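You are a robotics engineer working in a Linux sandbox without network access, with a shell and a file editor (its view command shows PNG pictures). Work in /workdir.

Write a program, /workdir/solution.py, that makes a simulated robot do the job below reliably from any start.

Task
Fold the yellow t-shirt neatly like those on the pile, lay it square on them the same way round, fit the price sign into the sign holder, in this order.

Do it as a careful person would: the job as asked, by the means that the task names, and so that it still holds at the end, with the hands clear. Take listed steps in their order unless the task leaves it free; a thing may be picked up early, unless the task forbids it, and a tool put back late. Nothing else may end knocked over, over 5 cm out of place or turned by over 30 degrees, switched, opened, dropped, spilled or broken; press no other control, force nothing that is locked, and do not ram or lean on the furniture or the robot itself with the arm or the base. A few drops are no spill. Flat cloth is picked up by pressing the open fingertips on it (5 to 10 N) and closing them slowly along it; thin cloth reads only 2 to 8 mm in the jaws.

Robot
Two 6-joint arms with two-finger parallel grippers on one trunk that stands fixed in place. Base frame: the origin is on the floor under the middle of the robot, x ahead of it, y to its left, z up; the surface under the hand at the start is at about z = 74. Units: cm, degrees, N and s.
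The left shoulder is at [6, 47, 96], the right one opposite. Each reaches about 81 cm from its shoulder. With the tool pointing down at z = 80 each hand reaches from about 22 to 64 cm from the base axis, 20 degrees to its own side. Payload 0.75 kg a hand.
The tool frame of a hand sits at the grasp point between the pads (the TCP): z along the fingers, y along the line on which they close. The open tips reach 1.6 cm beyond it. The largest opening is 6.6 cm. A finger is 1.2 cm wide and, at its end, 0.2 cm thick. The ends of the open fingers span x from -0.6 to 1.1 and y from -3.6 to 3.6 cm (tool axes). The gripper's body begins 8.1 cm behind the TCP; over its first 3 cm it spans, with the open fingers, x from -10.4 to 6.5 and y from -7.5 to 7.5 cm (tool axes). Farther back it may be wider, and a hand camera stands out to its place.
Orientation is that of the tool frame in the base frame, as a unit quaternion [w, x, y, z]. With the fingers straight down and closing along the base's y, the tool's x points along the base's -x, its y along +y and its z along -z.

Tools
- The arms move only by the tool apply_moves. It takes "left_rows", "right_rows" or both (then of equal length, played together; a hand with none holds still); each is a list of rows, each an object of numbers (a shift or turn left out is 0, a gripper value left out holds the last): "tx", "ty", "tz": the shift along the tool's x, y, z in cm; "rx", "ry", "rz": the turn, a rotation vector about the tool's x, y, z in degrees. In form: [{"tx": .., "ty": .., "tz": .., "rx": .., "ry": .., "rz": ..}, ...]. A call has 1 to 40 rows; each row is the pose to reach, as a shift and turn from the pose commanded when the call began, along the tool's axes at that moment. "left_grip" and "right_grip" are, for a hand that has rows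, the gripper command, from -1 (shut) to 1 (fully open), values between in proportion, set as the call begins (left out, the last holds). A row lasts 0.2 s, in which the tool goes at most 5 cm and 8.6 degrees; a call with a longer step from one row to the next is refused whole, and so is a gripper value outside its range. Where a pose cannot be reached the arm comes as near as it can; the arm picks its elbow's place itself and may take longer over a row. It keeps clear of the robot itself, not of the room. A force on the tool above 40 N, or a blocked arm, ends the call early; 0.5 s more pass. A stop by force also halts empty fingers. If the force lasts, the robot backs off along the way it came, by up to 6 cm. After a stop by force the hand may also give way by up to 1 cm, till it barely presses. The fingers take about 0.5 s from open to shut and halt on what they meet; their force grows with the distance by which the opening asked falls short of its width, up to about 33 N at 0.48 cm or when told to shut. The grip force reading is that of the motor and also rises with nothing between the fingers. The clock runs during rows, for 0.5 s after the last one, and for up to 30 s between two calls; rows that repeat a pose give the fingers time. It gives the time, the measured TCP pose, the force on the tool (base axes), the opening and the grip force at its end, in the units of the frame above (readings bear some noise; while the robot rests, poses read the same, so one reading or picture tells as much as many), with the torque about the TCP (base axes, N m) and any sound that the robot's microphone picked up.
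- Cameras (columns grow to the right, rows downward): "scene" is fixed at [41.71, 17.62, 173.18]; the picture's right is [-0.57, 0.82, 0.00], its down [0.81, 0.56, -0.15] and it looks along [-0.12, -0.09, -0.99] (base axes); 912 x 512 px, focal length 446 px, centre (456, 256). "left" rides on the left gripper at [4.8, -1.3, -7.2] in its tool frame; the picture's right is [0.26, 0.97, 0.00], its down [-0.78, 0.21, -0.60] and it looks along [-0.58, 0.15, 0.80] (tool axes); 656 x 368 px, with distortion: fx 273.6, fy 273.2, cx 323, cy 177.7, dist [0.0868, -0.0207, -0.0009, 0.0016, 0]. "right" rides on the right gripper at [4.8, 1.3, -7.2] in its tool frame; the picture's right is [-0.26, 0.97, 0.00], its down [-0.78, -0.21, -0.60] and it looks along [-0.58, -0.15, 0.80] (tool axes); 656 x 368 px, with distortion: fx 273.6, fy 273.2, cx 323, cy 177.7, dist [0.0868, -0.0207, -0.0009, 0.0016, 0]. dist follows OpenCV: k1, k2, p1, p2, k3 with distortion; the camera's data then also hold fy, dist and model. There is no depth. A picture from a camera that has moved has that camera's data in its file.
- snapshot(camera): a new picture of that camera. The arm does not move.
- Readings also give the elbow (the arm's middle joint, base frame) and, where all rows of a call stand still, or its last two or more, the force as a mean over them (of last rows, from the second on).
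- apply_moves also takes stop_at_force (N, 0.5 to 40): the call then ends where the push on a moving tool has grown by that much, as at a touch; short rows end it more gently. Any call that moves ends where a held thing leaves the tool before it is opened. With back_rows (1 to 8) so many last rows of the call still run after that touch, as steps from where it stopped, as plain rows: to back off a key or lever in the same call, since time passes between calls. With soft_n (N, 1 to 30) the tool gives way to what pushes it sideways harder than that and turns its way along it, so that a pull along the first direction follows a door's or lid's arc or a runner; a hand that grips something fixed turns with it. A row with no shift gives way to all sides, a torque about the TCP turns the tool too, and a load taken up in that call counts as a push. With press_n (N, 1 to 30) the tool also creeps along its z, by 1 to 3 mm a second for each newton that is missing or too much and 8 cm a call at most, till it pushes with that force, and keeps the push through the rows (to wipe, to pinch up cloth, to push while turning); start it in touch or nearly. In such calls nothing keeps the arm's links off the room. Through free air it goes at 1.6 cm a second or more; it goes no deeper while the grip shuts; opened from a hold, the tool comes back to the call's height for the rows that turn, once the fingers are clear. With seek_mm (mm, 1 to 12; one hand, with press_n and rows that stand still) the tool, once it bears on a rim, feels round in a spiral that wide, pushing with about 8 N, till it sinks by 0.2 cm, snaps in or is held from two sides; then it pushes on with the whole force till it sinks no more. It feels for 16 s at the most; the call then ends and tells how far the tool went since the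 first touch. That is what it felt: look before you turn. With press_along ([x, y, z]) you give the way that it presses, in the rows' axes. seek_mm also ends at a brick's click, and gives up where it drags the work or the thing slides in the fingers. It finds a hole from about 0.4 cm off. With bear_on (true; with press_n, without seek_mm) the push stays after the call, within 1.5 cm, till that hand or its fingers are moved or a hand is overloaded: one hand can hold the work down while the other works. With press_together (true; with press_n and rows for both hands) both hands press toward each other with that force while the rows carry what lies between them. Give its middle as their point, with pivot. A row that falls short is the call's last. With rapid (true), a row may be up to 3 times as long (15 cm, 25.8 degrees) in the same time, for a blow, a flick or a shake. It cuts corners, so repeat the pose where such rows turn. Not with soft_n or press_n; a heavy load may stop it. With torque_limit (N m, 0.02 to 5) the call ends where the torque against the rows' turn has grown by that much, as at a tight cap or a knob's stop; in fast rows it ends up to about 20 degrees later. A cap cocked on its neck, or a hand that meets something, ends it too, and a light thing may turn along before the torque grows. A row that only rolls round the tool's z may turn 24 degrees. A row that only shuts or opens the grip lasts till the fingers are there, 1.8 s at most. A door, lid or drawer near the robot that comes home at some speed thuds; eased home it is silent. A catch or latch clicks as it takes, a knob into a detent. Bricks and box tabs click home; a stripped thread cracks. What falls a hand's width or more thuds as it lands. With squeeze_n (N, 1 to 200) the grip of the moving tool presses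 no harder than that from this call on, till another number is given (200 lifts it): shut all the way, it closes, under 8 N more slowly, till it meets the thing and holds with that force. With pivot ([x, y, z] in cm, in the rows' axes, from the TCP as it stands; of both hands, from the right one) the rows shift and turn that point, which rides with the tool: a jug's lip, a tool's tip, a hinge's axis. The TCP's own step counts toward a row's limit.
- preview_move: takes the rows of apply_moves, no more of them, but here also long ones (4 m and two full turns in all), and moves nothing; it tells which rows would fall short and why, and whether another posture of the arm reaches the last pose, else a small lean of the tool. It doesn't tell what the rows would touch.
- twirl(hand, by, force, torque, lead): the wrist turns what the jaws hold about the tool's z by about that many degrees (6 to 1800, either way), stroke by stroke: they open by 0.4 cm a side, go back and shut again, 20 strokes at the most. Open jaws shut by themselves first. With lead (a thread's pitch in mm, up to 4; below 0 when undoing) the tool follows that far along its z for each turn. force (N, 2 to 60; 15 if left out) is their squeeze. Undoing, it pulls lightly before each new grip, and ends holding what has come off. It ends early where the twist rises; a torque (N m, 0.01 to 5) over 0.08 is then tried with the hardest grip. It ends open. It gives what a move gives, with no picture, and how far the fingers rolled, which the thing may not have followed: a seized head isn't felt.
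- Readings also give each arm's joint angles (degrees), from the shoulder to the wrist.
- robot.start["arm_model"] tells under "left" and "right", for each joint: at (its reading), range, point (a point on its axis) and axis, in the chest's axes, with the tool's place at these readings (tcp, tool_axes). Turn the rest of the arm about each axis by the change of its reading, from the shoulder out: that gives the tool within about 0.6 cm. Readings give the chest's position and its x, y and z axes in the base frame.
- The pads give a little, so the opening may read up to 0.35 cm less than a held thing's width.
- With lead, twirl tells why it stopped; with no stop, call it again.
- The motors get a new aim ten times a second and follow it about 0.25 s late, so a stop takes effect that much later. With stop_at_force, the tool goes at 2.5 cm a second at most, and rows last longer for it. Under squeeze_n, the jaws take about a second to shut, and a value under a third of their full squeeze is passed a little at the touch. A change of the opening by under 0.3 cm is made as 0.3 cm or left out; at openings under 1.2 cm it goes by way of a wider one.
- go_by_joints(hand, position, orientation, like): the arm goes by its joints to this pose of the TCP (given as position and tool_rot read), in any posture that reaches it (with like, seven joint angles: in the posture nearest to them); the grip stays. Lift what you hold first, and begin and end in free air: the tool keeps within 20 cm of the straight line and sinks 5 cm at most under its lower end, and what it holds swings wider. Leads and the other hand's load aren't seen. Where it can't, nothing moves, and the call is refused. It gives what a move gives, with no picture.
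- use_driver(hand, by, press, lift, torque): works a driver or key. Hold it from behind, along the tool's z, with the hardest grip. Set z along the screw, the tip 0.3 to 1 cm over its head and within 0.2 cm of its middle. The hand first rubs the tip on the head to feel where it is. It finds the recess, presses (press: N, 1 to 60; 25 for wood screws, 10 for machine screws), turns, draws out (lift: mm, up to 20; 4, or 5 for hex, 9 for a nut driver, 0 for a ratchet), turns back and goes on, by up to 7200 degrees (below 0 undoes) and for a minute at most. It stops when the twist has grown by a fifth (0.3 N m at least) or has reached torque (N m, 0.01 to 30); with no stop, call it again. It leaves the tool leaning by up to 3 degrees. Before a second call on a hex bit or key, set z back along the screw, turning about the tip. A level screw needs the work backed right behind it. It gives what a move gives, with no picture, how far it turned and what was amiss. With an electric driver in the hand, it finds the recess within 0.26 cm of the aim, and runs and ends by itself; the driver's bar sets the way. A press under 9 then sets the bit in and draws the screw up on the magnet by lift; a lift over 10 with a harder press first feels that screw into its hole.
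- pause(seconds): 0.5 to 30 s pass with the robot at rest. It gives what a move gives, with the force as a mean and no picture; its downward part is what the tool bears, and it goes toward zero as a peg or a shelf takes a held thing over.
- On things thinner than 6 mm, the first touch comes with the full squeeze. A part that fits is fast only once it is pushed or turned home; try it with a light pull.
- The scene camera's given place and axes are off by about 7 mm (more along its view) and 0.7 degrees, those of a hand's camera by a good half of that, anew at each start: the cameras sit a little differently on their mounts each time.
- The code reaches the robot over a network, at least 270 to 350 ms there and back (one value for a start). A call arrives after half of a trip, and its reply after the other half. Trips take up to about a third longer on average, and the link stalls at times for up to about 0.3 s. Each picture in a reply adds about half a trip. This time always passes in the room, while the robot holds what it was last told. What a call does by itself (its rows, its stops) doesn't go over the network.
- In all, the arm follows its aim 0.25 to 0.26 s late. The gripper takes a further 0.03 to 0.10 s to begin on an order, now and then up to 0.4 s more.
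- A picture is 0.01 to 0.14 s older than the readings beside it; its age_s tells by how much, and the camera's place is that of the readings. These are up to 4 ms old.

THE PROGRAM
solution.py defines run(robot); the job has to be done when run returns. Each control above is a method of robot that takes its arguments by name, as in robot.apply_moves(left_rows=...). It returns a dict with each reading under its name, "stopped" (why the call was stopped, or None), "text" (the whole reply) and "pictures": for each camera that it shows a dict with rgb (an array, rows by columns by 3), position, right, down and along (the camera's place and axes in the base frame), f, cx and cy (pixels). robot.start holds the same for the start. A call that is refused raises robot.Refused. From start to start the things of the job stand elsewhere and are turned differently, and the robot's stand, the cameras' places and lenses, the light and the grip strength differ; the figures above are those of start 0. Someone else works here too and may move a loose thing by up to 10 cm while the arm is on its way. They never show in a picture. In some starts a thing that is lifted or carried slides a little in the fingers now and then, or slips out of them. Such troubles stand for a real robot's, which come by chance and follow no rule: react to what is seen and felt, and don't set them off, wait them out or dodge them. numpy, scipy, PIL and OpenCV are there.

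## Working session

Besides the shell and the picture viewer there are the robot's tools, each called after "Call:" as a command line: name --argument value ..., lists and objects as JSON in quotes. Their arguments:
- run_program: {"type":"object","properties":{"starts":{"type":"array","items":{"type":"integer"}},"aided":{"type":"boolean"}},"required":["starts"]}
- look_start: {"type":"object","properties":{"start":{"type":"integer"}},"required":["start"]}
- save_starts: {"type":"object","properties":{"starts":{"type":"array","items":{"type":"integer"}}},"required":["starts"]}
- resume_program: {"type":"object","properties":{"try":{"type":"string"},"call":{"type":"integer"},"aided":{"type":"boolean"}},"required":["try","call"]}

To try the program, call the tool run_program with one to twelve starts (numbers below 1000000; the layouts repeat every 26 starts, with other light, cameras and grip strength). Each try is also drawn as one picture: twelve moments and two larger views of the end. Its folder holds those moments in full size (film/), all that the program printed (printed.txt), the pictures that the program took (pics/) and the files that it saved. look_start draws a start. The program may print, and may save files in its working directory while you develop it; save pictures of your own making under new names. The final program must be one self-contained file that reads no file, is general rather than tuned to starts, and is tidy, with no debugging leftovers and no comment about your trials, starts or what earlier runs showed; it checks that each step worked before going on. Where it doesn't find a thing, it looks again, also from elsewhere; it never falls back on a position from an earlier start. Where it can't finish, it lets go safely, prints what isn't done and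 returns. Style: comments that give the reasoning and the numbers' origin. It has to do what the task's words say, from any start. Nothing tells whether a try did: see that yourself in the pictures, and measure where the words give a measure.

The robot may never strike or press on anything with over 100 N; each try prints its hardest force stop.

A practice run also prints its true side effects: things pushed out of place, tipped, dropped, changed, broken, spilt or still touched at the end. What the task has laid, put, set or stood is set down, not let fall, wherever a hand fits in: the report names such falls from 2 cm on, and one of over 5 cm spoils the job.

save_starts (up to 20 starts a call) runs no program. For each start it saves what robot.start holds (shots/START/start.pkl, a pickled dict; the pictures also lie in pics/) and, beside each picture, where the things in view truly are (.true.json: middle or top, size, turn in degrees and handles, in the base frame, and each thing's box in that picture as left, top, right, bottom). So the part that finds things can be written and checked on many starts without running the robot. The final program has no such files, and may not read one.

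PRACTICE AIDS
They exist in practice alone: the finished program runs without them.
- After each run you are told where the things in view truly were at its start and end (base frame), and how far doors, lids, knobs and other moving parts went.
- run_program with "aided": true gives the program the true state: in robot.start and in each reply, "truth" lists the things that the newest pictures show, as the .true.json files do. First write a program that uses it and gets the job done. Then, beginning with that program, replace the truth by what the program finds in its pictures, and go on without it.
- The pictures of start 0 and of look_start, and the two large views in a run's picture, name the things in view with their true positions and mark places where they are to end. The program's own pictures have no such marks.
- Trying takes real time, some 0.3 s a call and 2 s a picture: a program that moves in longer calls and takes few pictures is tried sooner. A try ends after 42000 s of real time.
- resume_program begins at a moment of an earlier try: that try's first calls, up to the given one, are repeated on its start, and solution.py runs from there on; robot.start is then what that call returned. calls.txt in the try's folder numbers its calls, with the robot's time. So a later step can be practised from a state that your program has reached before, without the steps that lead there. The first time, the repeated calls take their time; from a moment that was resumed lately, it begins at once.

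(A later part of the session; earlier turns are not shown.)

```bash
cd /workdir && wc -l src/*.py && cat src/p5.py
```

```text
    60 src/dev.py
   114 src/p1.py
   290 src/p2.py
   444 src/p3.py
   233 src/p4.py
   535 src/p5.py
   203 src/p6.py
  1879 total


# ---------------------------------------------------------------- the job

SIDES = {"left": 1, "right": -1}
HELD = 0.08                     # cloth in the jaws reads 0.12 cm or more, empty jaws 0.05 at most


class Grip(NamedTuple):
    """A pinch of cloth: where, the hand's heading, the jaws' opening, the way to more cloth,
    the least tilt of the hand, and its roll, which lowers the finger on its right."""
    spot: np.ndarray
    heading: float
    jaws: float
    inward: np.ndarray
    tilt: float = 0.0
    roll: float = 0.0


class Job:
    def __init__(self, robot):
        self.robot, self.arms = robot, Arms(robot)
        self.camera_error = ()
        self.room = self.home = self.last_view = None
        self.heap_moved = False
        self.taken_at = {}          # for each hand that holds something, the pose it took it in

    # ------------------------------------------------------------ looking

    def picture(self, camera):
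        return self.robot.snapshot(camera=camera)["pictures"][camera]

    def scene(self):
        return View(self.picture("scene"), *self.camera_error)

    def hand_view(self, hand):
        picture = self.picture(hand)
        (read, read_turn), (true, true_turn) = self.arms.reading(hand), self.arms.pose(hand)
        turn, lens = true_turn * read_turn.inv(), np.array(picture["position"]) - read
        return View(picture, true + turn.apply(lens) - read - lens, turn)

    def views(self, *spots):
        """The scene with the hands out of it; then, if more is asked for, each spot from a hand."""
        self.arms.park()
        self.last_view = self.scene()
        yield self.last_view
        for spot in spots:
            hand = min(HANDS, key=lambda hand: distance(hand, spot))
            # The camera sees past the fingers best some 20 cm ahead of a hand held this high.
            out = way(bearing(hand, spot)) * max(distance(hand, spot) - 20, 24)
            self.arms.go(hand, radial(hand, at(SHOULDER[hand] + out, 112), 10), jaws=6.6, hold=2)
            view = self.hand_view(hand)
            self.arms.park()
            yield view

    def search(self, finder, *spots):
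        return next((found for found in map(finder, self.views(*spots)) if found is not None), None)

    def find(self, what, finder, *spots):
        found = self.search(finder, *spots)
        if found is None:
            raise Trouble(f"the {what} is not to be seen")
        return found

    def disturbed(self):
        """Whether there now is cloth where the last look showed bare table: someone has moved it."""
        bare = ndimage.binary_erosion(Chart.of(self.last_view, "table", TABLE) > 0.5, iterations=3)
        view = self.scene()
        # The darkest sides of the arms may take on any hue.
        area = np.sum(bare & (Chart.of(view, "cloth", TABLE) > 0.5) & (Chart.of(view, "light", TABLE) > -0.5)) * Chart.STEP ** 2
        log('DISTURBED', area)  #DEV
        return area > 12

    def calibrate(self):
        """Show the shut fingertips to the scene camera, to make arms and camera agree."""
        arms, picture = self.arms, self.picture("scene")
        empty, sightings = View(picture), []
        # Wrists bent down and up by turns, which tells the forearm's error from the waist's.
        for count, (z, dx, dy, least) in enumerate([(104, 8, 10, 30), (104, -4, 10, 30), (94, -4, 10, 85), (94, 8, 10, 85),
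                                                    (98, 2, 14, 85), (108, 2, 7, 60)]):
            if count >= 4 and all(sum(seen[0] == hand for seen in sightings) >= 3 for hand in HANDS):
                break
            axis = empty.axes[2]
            middle = np.clip(empty.position + axis * (z - empty.position[2]) / axis[2], (36, -6, z), (46, 12, z))
            poses = {}
            for hand, side in SIDES.items():
                point = middle + vec(dx, dy * side, 0)
                # Seen from less than 60 degrees off its length, the gripper hides its fingertips.
                tilts = [tilt for tilt in range(least, 90, 5)
                         if aim(bearing(hand, point), tilt).apply(UP) @ unit(point - empty.position) < 0.5]
                poses[hand] = leaned(hand, point, aim(bearing(hand, point), min(tilts, default=90)))
            arms.move({hand: [pose] for hand, pose in poses.items()}, dict.fromkeys(HANDS, 0), hold=2)
            view = self.scene()
            for hand in HANDS:
                point, turn = arms.reading(hand)
                tip = point + TIP * turn.apply(UP)
                offset = fingertip_offset(view, empty, tip, turn.apply(UP))
                if offset is not None:
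                    sightings.append((hand, (point, turn), view.project(tip + offset)))
< truncated lines 158-336 >
...}
            if not grips:
                return headings
            arms.set_jaws({hand: grip.jaws for hand, grip in grips.items()})
        raise Trouble("the fingers get no hold of the cloth")

    def shut_on_cloth(self, hand):
        """Jaws that meet cloth slowly halt at a few newtons; eased and shut anew, they grip fully."""
        arms = self.arms
        point, turn = arms.aimed[hand]
        arms.play({hand: [(point - 0.3 * UP, turn)]}, {hand: 0})
        out = [(arms.opening(hand), arms.reply[hand + "_grip_force"])]  #DEV
        for ease in (0.1, 0.1, 0.3):
            if arms.reply[hand + "_grip_force"] > 14:
                break
            arms.set_jaws({hand: arms.opening(hand) + ease})
            arms.set_jaws({hand: 0})
            out.append((arms.opening(hand), arms.reply[hand + "_grip_force"]))  #DEV
        log('GRIP', hand, out)  #DEV

    def check_hold(self, hands=HANDS):
        if any(self.arms.opening(hand) < HELD for hand in hands):
            raise Trouble("the shirt slipped from the fingers")

    def carry(self, routes, **options):
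        """Move the hands with the cloth in them."""
        self.arms.move(routes, stops=1, **options)
        self.check_hold(routes)
        # The soft arms trail by up to 5 cm.
        if any(np.linalg.norm(self.arms.pose(hand)[0] - poses[-1][0]) > 7 for hand, poses in routes.items()):
            raise Trouble("the arms do not get through with the shirt")

    def lead(self, stages, pose):
        """Carry cloth through stages, each a point for each hand's fingertips. What a hand misses
        at one stage is made up for at the next, so that both keep level with each other."""
        arms, extra = self.arms, dict.fromkeys(HANDS, 0)
        for stage in stages:
            self.carry({hand: [pose(hand, point + extra[hand])] for hand, point in stage.items()}, step=2.5)
            extra = {hand: np.clip(extra[hand] + point - arms.tip(hand), -3.5, 3.5) for hand, point in stage.items()}
            log('   miss', *[arms.tip(hand) - point for hand, point in stage.items()])  #DEV
            self.peek()  #DEV

    def release(self, hands, jaws):
        self.arms.set_jaws(dict.fromkeys(hands, jaws))
        self.arms.lift(hands, 9, step=3)
        self.taken_at.clear()

    def leave_fold(self, outward):
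        """Let go of a fold so that the open fingers stroke it flat as they leave it."""
        arms = self.arms
        arms.set_jaws(dict.fromkeys(HANDS, 2.5))
        arms.move({hand: [(point + 3.5 * outward + 0.9 * UP, turn)] for hand, (point, turn) in arms.aimed.items()}, step=1.5)
        self.release(HANDS, 2.5)

    def let_go(self):
        """Put whatever is held back where it was taken, and clear the hands."""
        arms = self.arms
        held = {hand: pose for hand, pose in self.taken_at.items()
                if arms.opening(hand) > HELD and arms.reply[hand + "_grip_force"] > 2}
        if held:
            arms.move({hand: [leaned(hand, at(point, max(arms.pose(hand)[0][2], point[2] + 5)), turn)]
                       for hand, (point, turn) in held.items()}, step=3)
            arms.move({hand: [(point + UP, turn)] for hand, (point, turn) in held.items()}, step=2, stop_at_force=15)
            self.release(list(held), 6.6)
        arms.park()

    def lift_heap(self):
        """Take the heap by both sleeves' ends, and draw them out of it."""
        for _ in range(4):
            spots = self.place_heap(self.room.pile)
            if self.hover(spots):
                break
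        across = unit(spots["left"] - spots["right"])
        self.pinch({hand: Grip(spots[hand], heading_of(across), 4, -0.6 * side * across) for hand, side in SIDES.items()})
        # The heap's bulk lies on the shoulders, and would wrap round them if they were lifted
        # straight up. Drawn ahead, low and taut, they come out from under it. The right hand has
        # to clear the pile.
        line = Place(spots["left"], -12)
        span = np.linalg.norm(spots["left"] - spots["right"])
        self.carry({"left": [carrying("left", line(ahead, 0, z), 15) for ahead, z in ((1, 79), (8, 82), (18, 88), (18, 96))],
                    "right": [carrying("right", line(ahead, -width, z), 15)
                              for ahead, width, z in ((1, span, 87), (8, span / 2 + 18, 89), (18, 42, 91), (18, 43, 96))]}, step=3)

    def lift_sleeves(self, hem):
        """Take the shirt up again by its sleeves, where they were laid. Gives half the hands' span."""
        room, spots = self.room, {}
        for hand, side in SIDES.items():
            sleeve = hem.to_base(combinations(np.arange(23, 35, 0.5), SPREAD_FROM[1] + side * np.arange(14, SLEEVE - 0.5, 0.5), [TABLE]))

            def end(view):
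                # Well within the cloth, as far out as there is room for a pinch, and near the hands' line.
                solid = np.all([view.sample("cloth", sleeve + way(heading)) > 0.5 for heading in range(0, 360, 60)], 0)
                points = sleeve[solid & (room.pinch_room(hand, sleeve) > -2)]
                own = hem.to_own(points)
                return points[(side * own[:, 1] - 0.2 * np.abs(own[:, 0] - 28.5)).argmax()] if len(points) > 8 else None

            spots[hand] = self.find(f"shirt's {hand} sleeve", end, sleeve.mean(0))
        log('SLEEVES', *[hem.to_own(spot) for spot in spots.values()])  #DEV
        self.hover(spots)
        self.pinch({hand: Grip(spots[hand], hem.heading + 90, 4, -0.6 * side * hem.left) for hand, side in SIDES.items()})
        self.carry({hand: [carrying(hand, at(spot, 96), 15)] for hand, spot in spots.items()}, step=3)
        return np.linalg.norm(spots["left"] - spots["right"]) / 2

    def shake_out(self, hem, half_span):
        """Shake the shirt out as it hangs by its sleeves, and lay it down face up, its hem there."""
        arms, room, middle = self.arms, self.room, Place(hem(*SPREAD_FROM), hem.heading)

        def routes(*path):
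            points = {hand: [middle(ahead, half_span * side, z) for ahead, z in path] for hand, side in SIDES.items()}
            return {hand: [carrying(hand, at(point, max(point[2], room.height(point, 3) + 4)), 15) for point in points[hand]]
                    for hand in HANDS}

        self.carry(routes((12, 117)))
        arms.play(routes(*[(ahead, 117) for ahead in (16, 18, 14, 9, 6, 10, 15, 18, 14, 10, 7, 5, 4, 3)]), rapid=True)
        self.carry(routes((0, 115)), hold=5)
        # The hem hangs 26 to 33 cm under the hands. It has to land early in either case, for cloth
        # that is still slack at the end falls back over the chest in a roll.
        self.carry(routes((-3, 109), (-1.5, 106), (1.5, 99.5), (9, 94), (26, 83), (29.5, 80)), step=3)
        self.release(HANDS, 4)

    def over_seams(self, line):
        """Bring the hands over the side seams of the shirt that should lie at about that line.
        Gives the line as it is seen; None if the shirt doesn't lie flat."""
        for _ in range(5):
            line = self.search(lambda view: find_flat(view, line), line(-10))
            if line is None:
                break
            self.check_things()
            spots = {hand: line(0, SEAM * side) for hand, side in SIDES.items()}
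            beyond = distance("right", spots["right"]) - 70
            if beyond > 2:
                shift = -line.left * (beyond + 1)
                if self.hover({"left": spots["right"]}):
                    self.tow(spots["right"], spots["right"] + shift)
                    line = Place(line.origin + shift, line.heading)
            elif self.hover(spots):
                return line
        return None

    def spread(self):
        """Spread the shirt out, anew if it doesn't come to lie flat. Gives the line for its cross fold."""
        self.lift_heap()
        _, hem = self.room.flat_place()
        log('FLAT PLAN', hem)  #DEV
        for count in range(3):
            self.shake_out(hem, self.lift_sleeves(hem) if count else SLEEVE)
            line = self.over_seams(Place(hem(HALF), hem.heading))
            if count < self.redo: continue  #DEV
            if line:
                return line
        raise Trouble("the shirt does not lie spread out")

    def double(self, line):
        """Lift the shirt by its side seams, at that line across it, and lay it down doubled."""
        room = self.room
        # The left hand creeps ahead by 0.5 cm as it presses.
        spots = {"left": line(-0.5, SEAM), "right": line(0, -SEAM)}
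        headings = self.pinch({hand: Grip(spots[hand], line.heading + 90, 3.5, -side * line.left) for hand, side in SIDES.items()})
        fold = Place(room.pile(*DOUBLED), room.pile.heading)
        log('DOUBLED PLAN', fold, room.pile)  #DEV

        def pose(hand, point, place=fold):
            # The hands turn with the shirt, lest they curl its sides.
            return carrying(hand, point, 35, headings[hand] + place.heading - line.heading - bearing(hand, point))

        def stages(place, *path):
            # The left side comes down beside the pile.
            return [{hand: place(along, SEAM * side, PILE_TOP + z - 2.5 * (hand == "left")) for hand, side in SIDES.items()}
                    for along, z in path]

        # Both halves must hang free, although a rising arm trails by 5 cm.
        self.carry({hand: [pose(hand, stage[hand], line) for stage in stages(line, (3, 11), (6, 34))] for hand in HANDS}, step=3.5)
        self.carry({hand: [pose(hand, point)] for hand, point in stages(fold, (TRAIL, 32))[0].items()}, step=3.5, hold=3)
        self.lead(stages(fold, (TRAIL, 26), (TRAIL, 20), (TRAIL - 6, 16), (12, 9.5), (5.5, 4), (3, 2.3), (0.8, 1.8)), pose)
        self.leave_fold(-fold.ahead)
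        return fold

    def has_hem(self, fold):
        """Raise the right hand in an arc about the left one. If it holds the hem as well as the
        shoulder, that draws the hem's left corner in, and bare table shows where it lay."""
        arms = self.arms
        point, turn = arms.aimed["right"]
        corner = fold.to_base(combinations(np.arange(17, 25, 0.25), np.arange(9, 20, 0.25), [TABLE]))
        corner = corner[self.last_view.sample("cloth", corner) > 0.5]
        self.carry({"right": [leaned("right", point + UP * z - fold.ahead * back, turn) for z, back in ((5, 0.5), (10, 2))]}, step=2.5)
        bared = np.sum(self.scene().sample("table", corner) > 0.5) / 16
        log('HEM', len(corner) / 16, bared, arms.opening("right"), arms.pose("right")[0] - point)  #DEV
        # Where the corner is out of view, the thickness tells: the shoulder alone reads 0.33 at most.
        if bared > 3 if len(corner) > 400 else arms.opening("right") > 0.35:
            return True
        self.carry({"right": [(point + UP * z - fold.ahead * back, turn) for z, back in ((4, 0.5), (0.6, 0))]}, step=2)
        return False

    def take_crease(self, fold):
        """Pinch the doubled shirt at both ends of its right crease. Gives the spots and the hands' headings."""
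        arms, pile = self.arms, self.room.pile
        for _ in range(4):
            fold = self.search(lambda view: find_doubled(view, fold), fold(11))
            if fold is None:
                raise Trouble("the shirt does not lie neatly doubled")
            neck = Place(fold(NECK), fold.heading)
            neck = find_collar(self.last_view, neck, PILE_TOP + 1.4) or neck
            # The left hand's fingers would slide off the pile's end.
            near = max(NEAR_PINCH, -9.7 - pile.to_own(fold.origin)[0])
            spots = {"right": neck(FAR_PINCH - NECK, -CREASE), "left": fold(near, -CREASE)}
            if self.hover(spots):
                break
        # The jaws close across the crease, which forms it. Fingers that both rest on the top sheets
        # leave the hem behind; so the right hand is turned and rolled till one bears on the hem.
        # The other one keeps 1 cm clear of the collar, which it would drag along.
        far = Grip(spots["right"], fold.heading + 33, 5.4, -fold.ahead, 35, 6)
        headings = self.pinch({"right": far, "left": Grip(spots["left"], fold.heading - 15, 4, fold.ahead, 45)})
        spots = {hand: arms.tip(hand) for hand in HANDS}
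        log('HELD AT', *[fold.to_own(self.arms.tip(hand)) for hand in HANDS], *[pile.to_own(self.arms.tip(hand)) for hand in HANDS], headings)  #DEV
        for ahead, left in ((0.5, -0.5), (-0.9, -1), (1.2, -0.8)):
            if self.has_hem(fold):
                break
            arms.set_jaws({"right": far.jaws})
            headings.update(self.pinch({"right": far._replace(spot=far.spot + ahead * fold.ahead + left * fold.left)}))
            spots["right"] = arms.tip("right")
        return spots, headings

    def lay(self, spots, headings, skews):
        """Hang the doubled shirt from its right crease and lay it on the pile in a Z."""
        pile = self.room.pile

        def pose(hand, point):
            # A hand that twisted would pleat the cloth.
            lean = Rot.from_rotvec(way(headings[hand] + skews[hand] - 90) * (35 if hand == "right" else 50), degrees=True)
            return leaned(hand, carrying(hand, point)[0], lean * aim(headings[hand]))

        def stages(*path):
            # The fold's end hangs lower than the collar's. The left hand makes up for that, which
            # swings the lower edge toward it; so both hands keep ahead while they are high.
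            return [{hand: pile(pile.to_own(spots[hand])[0] + 1.8 * high, left + 0.4 * high * (hand == "left"),
                                PILE_TOP + z + 2.2 * high * (hand == "left")) for hand in HANDS}
                    for left, z in path for high in [ramp(z, 2, 10.8)]]

        self.carry({hand: [pose(hand, at(spots[hand], PILE_TOP + 13))] for hand in HANDS}, step=2.5, hold=1)
        self.carry({hand: [pose(hand, stage[hand]) for stage in stages((-1, 25), (-4.8, 40.5))] for hand in HANDS}, step=3.5, hold=2)
        # The left sleeve and flap go down leftward, the front back over them, the right flap under it.
        self.lead(stages((-4.8, 36.5), (-4.8, 32), (-1.6, 27.6), (2.7, 23.3), (7.2, 18.8), (11.2, 13.8), (11.2, 13.8),
                         (8.3, 12.6), (4, 10), (-3.6, 5), (-6.3, 2.9), (-6.3, 2.9)), pose)

    def fold_shirt(self):
        room = self.room
        cost, stroke = room.plan(self.home)
        if room.with_things(sign=room.sign_aside()).plan(self.home)[0] < cost - 4:
            self.stand_sign(room.sign_aside(), self.pick_sign()[1])
            cost, stroke = room.plan(self.home)
        if stroke:
            self.place_heap(stroke.pile)
        self.bring_pile()
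        self.finish(*self.take_crease(self.double(self.spread())))
        state(self, 'laid', room.pile)  #DEV
        self.inspect()  #DEV
        if not self.search(lambda view: packet_is_neat(view, room.pile) or None, room.pile.origin):
            raise Trouble("the shirt does not lie neatly folded and square on the pile")
```

```bash
cd /workdir && cat dev/e29.py && cat mk.sh final.sh && cat src/p1.py
```

```text
Job.peek=lambda s:None
Job.inspect=lambda s:None
Job.redo=0
def finish(s,spots,headings):
    P=s.room.pile
    log('TWISTS',*[round(headings[h]-bearing(h,spots[h])) for h in HANDS])
    for k,(l,r) in enumerate([(-45,-5),(-25,-5),(-45,15)]):
        s.lay(spots,headings,{'left':l,'right':r})
        s.scene(); log('HELD%d'%k); rel(P)
    s.leave_fold(-P.left)
Job.finish=finish
def main(robot):
    job=Job(robot); job.survey(); job.redo=int(job.room.holder.origin[0]<36)
    job.attempt('fold',job.fold_shirt)
    if job.room.holder.origin[0]>42:
        job.attempt('push',job.push_pile); job.attempt('sign',job.fit_sign); job.attempt('return',job.return_pile)
#!/bin/sh
cd /workdir; cat src/p1.py src/p2.py src/p3.py src/p4.py src/p5.py src/p6.py src/dev.py dev/$1.py > solution.py
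#!/bin/sh
cd /workdir; cat src/p1.py src/p2.py src/p3.py src/p4.py src/p5.py src/p6.py | grep -v '#DEV' > ${1:-solution.py}
"""Fold the yellow t-shirt, lay it on the pile, then fit the price sign into its holder.

Units are cm, degrees and N, in the base frame. A "heading" is an angle about the vertical,
0 being straight ahead.
"""
import copy
from typing import NamedTuple

import cv2
import numpy as np
from scipy import ndimage
from scipy.optimize import least_squares, minimize
from scipy.spatial.transform import Rotation as Rot

TABLE = 74.0
HANDS = ("left", "right")
SHOULDER = {"left": np.array([6.0, 47.0, 96.0]), "right": np.array([6.0, -47.0, 96.0])}
UP = np.array([0.0, 0.0, 1.0])
TIP = 1.6                       # the fingertips' reach beyond the TCP

# Sizes of the things, as measured on them.
PILE_LONG, PILE_WIDE, PILE_TOP = 22.9, 18.9, 78.2
STACK_TOP = 81.5                # with the folded shirt on it
SIGN_WIDE, SIGN_THICK, SIGN_HIGH = 5.0, 1.2, 5.0
HOLDER_LONG, HOLDER_WIDE, HOLDER_TOP = 8.1, 4.3, 76.0
SLOT_FLOOR = 74.6
MAY_STAY = (3.6, 22.0)          # a pile moved and turned by less is safely within 5 cm and 30 degrees

# The shirt is doubled across first, on the pile. Both long folds then come from one move: it hangs
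# from its right crease and is laid on the pile again with a turn of direction at the left crease.
HALF = 22.2                     # from the hem to the pinches that leave the hem level with the shoulders
NECK = 21.8                     # from the cross fold to the neck then
SEAM = 13.8                     # from the middle to the pinches at the side seams
SLEEVE = 22.3                   # from the middle to the pinches at the sleeves' ends
SPREAD_FROM = (-1.0, -2.5)      # the hands' line, about the hem: it lands that much ahead and to the left
CREASE = 8.4                    # from the middle to the long folds, which bulge by 1 cm more
NEAR_PINCH, FAR_PINCH = 2.0, 19.8   # from the cross fold to the left and the right hand's pinch
TRAIL = 25.5                    # the doubled shirt is laid over this way, so that it trails flat
DOUBLED = (-11.2, CREASE - 4.7)  # its fold's middle on the pile: both pinches have the pile under them


class Trouble(Exception):
    """A step did not work; the message says what was seen or felt."""


# ---------------------------------------------------------------- geometry

def vec(*values):
    return np.array(values, float)


def at(point, z):
    """The point moved to height z."""
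    return vec(point[0], point[1], z)


def unit(v):
    return v / np.linalg.norm(v)


def way(heading):
    angle = np.radians(heading)
    return np.stack([np.cos(angle), np.sin(angle), 0 * angle], -1)


def heading_of(v):
    return np.degrees(np.arctan2(v[..., 1], v[..., 0]))


def wrap(angle):
    return (angle + 180) % 360 - 180


def nearest_turn(angle, target, period=180):
    """The angle, plus whole periods, that is nearest to the target."""
    return angle + period * round((target - angle) / period)


def ramp(x, zero, one):
    return np.clip((x - zero) / (one - zero), 0, 1)


def combinations(*ranges):
    return np.stack(np.meshgrid(*ranges, indexing="ij"), -1).reshape(-1, len(ranges)).astype(float)


class Place:
    """A point on the table with a heading: the frame in which a flat thing is described."""

    def __init__(self, origin, heading):
        self.origin, self.heading = at(origin, 0), float(heading)
        self.ahead, self.left = way(heading), way(heading + 90)

    def __call__(self, ahead, left=0.0, z=0.0):
        return self.origin + self.ahead * ahead + self.left * left + UP * z

    def to_base(self, points):
        return self.origin + points @ np.array([self.ahead, self.left, UP])

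    def to_own(self, points):
        return (points - self.origin) @ np.array([self.ahead, self.left, UP]).T

    def gap(self, other):
        """How far another place is from this one, and by how much it is turned."""
        return np.linalg.norm(other.origin - self.origin), abs(wrap(other.heading - self.heading))

    def near(self, other, cm, degrees):
        return bool(np.all(np.array(self.gap(other)) <= (cm, degrees)))

    def outside(self, points, long, wide):
        """How far points lie outside a rectangle about the origin; negative within it."""
        own = np.abs(self.to_own(points))
        return np.maximum(own[..., 0] - long / 2, own[..., 1] - wide / 2)
```

```bash
cd /workdir && sed -n 88,275p src/p5.py
```

```text
                # Seen from less than 60 degrees off its length, the gripper hides its fingertips.
                tilts = [tilt for tilt in range(least, 90, 5)
                         if aim(bearing(hand, point), tilt).apply(UP) @ unit(point - empty.position) < 0.5]
                poses[hand] = leaned(hand, point, aim(bearing(hand, point), min(tilts, default=90)))
            arms.move({hand: [pose] for hand, pose in poses.items()}, dict.fromkeys(HANDS, 0), hold=2)
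            view = self.scene()
            for hand in HANDS:
                point, turn = arms.reading(hand)
                tip = point + TIP * turn.apply(UP)
                offset = fingertip_offset(view, empty, tip, turn.apply(UP))
                if offset is not None:
                    sightings.append((hand, (point, turn), view.project(tip + offset)))
        self.camera_error, errors = fit_errors(picture, sightings)
        log('CAL', len(sightings), self.camera_error[0], self.camera_error[1].as_rotvec(degrees=True), *errors.values())  #DEV
        for hand in HANDS:
            arms.set_errors(hand, errors[hand])

    def survey(self):
        """Find the holder, the sign and the pile, and map the table."""
        self.arms.park()
        self.calibrate()
        ahead = [vec(x, y, 0) for x in (40, 60) for y in (-15, 15)]
        holder = self.find("sign holder", find_holder, *ahead)
        sign = self.find("sign", lambda view: find_sign(view, holder), holder(-10), holder(-10, -12), holder(10))
        self.home = self.find("pile", find_pile, *ahead[::-1])
        self.room = Room(self.last_view, holder, sign, self.home)
        log('SURVEY', holder, sign, self.home, 'edge', self.room.edge)  #DEV

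    def check_things(self):
        """Note where pile and sign are in the last view, in case someone has moved them."""
        room, view = self.room, self.last_view
        room.sign, pile = find_sign(view, room.holder) or room.sign, find_pile(view, room.pile)
        if pile and not pile.near(room.pile, 1.5, 8):
            log('PILE MOVED', room.pile, pile)  #DEV
            self.home = Place(self.home.origin + pile.origin - room.pile.origin,
                              self.home.heading + pile.heading - room.pile.heading)
            room.pile = pile

    def hover(self, points):
        """Bring the hands over these points. False if things were moved since the last look."""
        self.arms.move({hand: [radial(hand, at(point, 93))] for hand, point in points.items()})
        return not self.disturbed()

    def look_again(self):
        next(self.views())
        self.check_things()

    # ------------------------------------------------------------ the pile

    def drag(self, hand, start, shift, turn, jaws):
        """Press the open fingertips on something and draw it along by friction, turning it."""
        arms, heading = self.arms, bearing(hand, start + shift / 2)
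        shift = shift + 0.6 * unit(shift)         # the soft arm ends about that short
        steps = [(start + shift * share, heading + turn * (share - 0.5)) for share in np.linspace(0, 1, 7)]
        tilt = next((tilt for tilt in range(10, 47, 3) if all(posture(hand, *touching(*step, tilt))[0] > 1 for step in steps)), 47)
        poses = [touching(*step, tilt) for step in steps]
        arms.touch_down({hand: poses[0]}, {hand: jaws})
        arms.press(hand, 8)
        off = arms.aimed[hand][0] - poses[0][0]
        arms.go(hand, *[(point + off, rotation) for point, rotation in poses[1:]], step=1, hold=1, **arms.pressing(hand, 8))
        arms.lift([hand], 8)

    def bring_pile(self):
        """Draw the pile to where both hands reach it."""
        room = self.room
        for count in range(5):
            _, stroke = room.plan(self.home)
            log('PLAN', _, stroke)  #DEV
            if stroke is None:
                return
            if self.hover({stroke.hand: stroke.start}):
                self.drag(stroke.hand, at(stroke.start, PILE_TOP), stroke.shift, stroke.pile.heading - room.pile.heading, 6.6)
                room.pile = self.find("pile", lambda view: find_pile(view, stroke.pile), stroke.pile.origin)
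                log('PILE want', stroke.pile, 'got', room.pile, room.lay_cost(room.pile.origin, room.pile.heading))  #DEV
                if room.lay_cost(room.pile.origin, room.pile.heading) < 2.5 + 1.5 * count and room.return_cost(self.home) < 10:
                    return
            else:
                self.look_again()
        # Stretched arms still lay the shirt well up to a cost of about 20.
        if room.lay_cost(room.pile.origin, room.pile.heading) > 25:
            raise Trouble("the pile does not come within reach")

    def push_pile(self):
        """Push the pile homeward by its lowest shirt; pressing on top would only shift the new one."""
        arms, room = self.arms, self.room
        if self.home.near(room.pile, *MAY_STAY) or room.push_home(self.home) is None:
            return
        rim = room.pile.to_base(Likeness.POINTS)
        stack = self.find("pile", lambda view: Likeness(view, room.pile) if view.sees(rim).mean() > 0.55 else None, room.pile.origin)
        for _ in range(8):
            stroke = None if self.home.near(room.pile, *MAY_STAY) else room.push_home(self.home)
            if stroke is None:
                break
            log('PUSH', stroke)  #DEV
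            hand, along = stroke.hand, unit(stroke.shift)
            length = np.linalg.norm(stroke.shift) + 0.5      # the soft arm ends about that short
            points = [at(stroke.start + along * s, TABLE + 1.3) for s in (*np.linspace(-RUN_UP, length, 5), length - 2.5)]
            poses = [touching(point, *level(hand, point, stroke.heading, 25)) for point in points]
            if self.hover({hand: points[0]}):
                arms.go(hand, leaned(hand, poses[0][0] + UP * 9, poses[0][1]), jaws=0)
                arms.go(hand, (poses[0][0] + UP * 7 - at(arms.lag(hand), 0), poses[0][1]))
                arms.go(hand, (arms.aimed[hand][0] - UP * 7, poses[0][1]), step=2)
                lag = arms.lag(hand)
                arms.go(hand, *[(point - lag, turn) for point, turn in poses], step=1)
                arms.lift([hand], 10)
            room.pile = self.find("pile", lambda view: stack.find(view, stroke.pile), stroke.pile.origin)
            log('PILE want', stroke.pile, 'got', room.pile, 'home', self.home)  #DEV

    def return_pile(self):
        self.push_pile()
        if not self.home.near(self.room.pile, 4.5, 28):
            raise Trouble("the pile cannot be pushed home")

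    # ------------------------------------------------------------ the shirt

    def find_shirt(self):
        """The points that the loose shirt covers, from a view that shows all of it."""
        def whole(view):
            cloth = loose_cloth(view, self.room.pile)
            return cloth if cloth is not None and whole_in_view(view, cloth) else None

        self.look_again()
        part = loose_cloth(self.last_view, self.room.pile)
        if part is not None and whole_in_view(self.last_view, part):
            return part
        spots = [] if part is None else [part.mean(0)]
        return self.find("shirt", whole, *spots, vec(52, 35, 0), vec(42, 22, 0), vec(60, 20, 0))

    def slide_heap(self, middle, spots, goal):
        """Slide the heap by its top till the right sleeve's spot is at the goal, the other left of it."""
        arms = self.arms
        turn = Rot.from_euler("z", wrap(80 - heading_of(spots["left"] - spots["right"])), degrees=True)
        point, lean = radial("left", at(middle, TABLE + 2.6))
        arms.go("left", (point + UP * 6, lean), (point, lean), jaws=6.6, step=3)
        arms.set_jaws({"left": 0})
        end = leaned("left", at(goal + turn.apply(middle - spots["right"]), TABLE + 3.5), turn * aim(bearing("left", point)))
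        for _ in range(3):                        # the loose folds give, which the robot reports as a loss
            if arms.go("left", end, step=3):
                break
        arms.set_jaws({"left": 4.3})
        arms.lift(["left"], 14)

    def tow(self, spot, goal):
        """Draw a sleeve's end over the table with the left hand."""
        self.pinch({"left": Grip(spot, bearing("left", spot), 4, -way(bearing("left", spot)))})
        turn = self.arms.aimed["left"][1]
        self.carry({"left": [leaned("left", at(point, TABLE + 3.5), turn) for point in (spot, goal)]}, step=2)
        self.release(["left"], 3)

    def place_heap(self, pile):
        """Get the heap clear of a pile at that place, and both sleeves' ends within reach. Gives these."""
        for count in range(5):
            cloth = self.find_shirt()
            # As first found, the right cuff stands open, and its top seems to stick out farthest.
            room, (right, left) = self.room.with_things(pile=pile), sleeve_ends(cloth, 0 if self.heap_moved else -25)
            # A fold of the heap lies on the left sleeve, from 2 cm behind its end on.
            ends = Place(left, heading_of(left - right) - 90)
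            spots = {"right": right + 1.5 * ends.left, "left": ends(0.5, -1.2)}
            spare, goal = min(room.pinch_room(hand, spot) for hand, spot in spots.items()), room.heap_place()
            miss = np.linalg.norm(spots["right"] - goal)
            log('HEAP', len(cloth) / 16, cloth.mean(0), *spots.values(), spare, room.to_pile(cloth).min(), goal)  #DEV
            spots = self.cheat(spots, cloth)  #DEV
            if (spare > -0.7 * count and room.to_pile(cloth).min() > -count) or miss < 2:
                return spots
            if self.heap_moved and room.pinch_room("left", spots["right"]) > -2 and miss < 16:
                if self.hover({"left": spots["right"]}):
                    self.tow(spots["right"], goal)
            elif self.hover({"left": cloth.mean(0)}):
                self.slide_heap(cloth.mean(0), spots, goal)
                self.heap_moved = True
        raise Trouble("the shirt's sleeves do not come within reach")

    def pinch(self, grips):
        """Press the open fingertips on the cloth and shut them along it, hand after hand.
        Gives the headings that the hands came to have."""
        arms, headings = self.arms, {}
        for _ in range(3):
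            poses = {}
            for hand, grip in grips.items():
                spot = at(grip.spot, self.room.height(grip.spot) + 0.3)
                headings[hand], tilt = level(hand, spot, grip.heading, grip.tilt)
                poses[hand] = swung(touching(spot, headings[hand], tilt), spot, way(headings[hand]), grip.roll)
            arms.touch_down(poses, {hand: grip.jaws for hand, grip in grips.items()})
            for hand in grips:
                arms.press(hand, 6)
                arms.set_jaws({hand: 1.3}, **arms.pressing(hand, 6))
                self.shut_on_cloth(hand)
            self.taken_at.update(poses)
```

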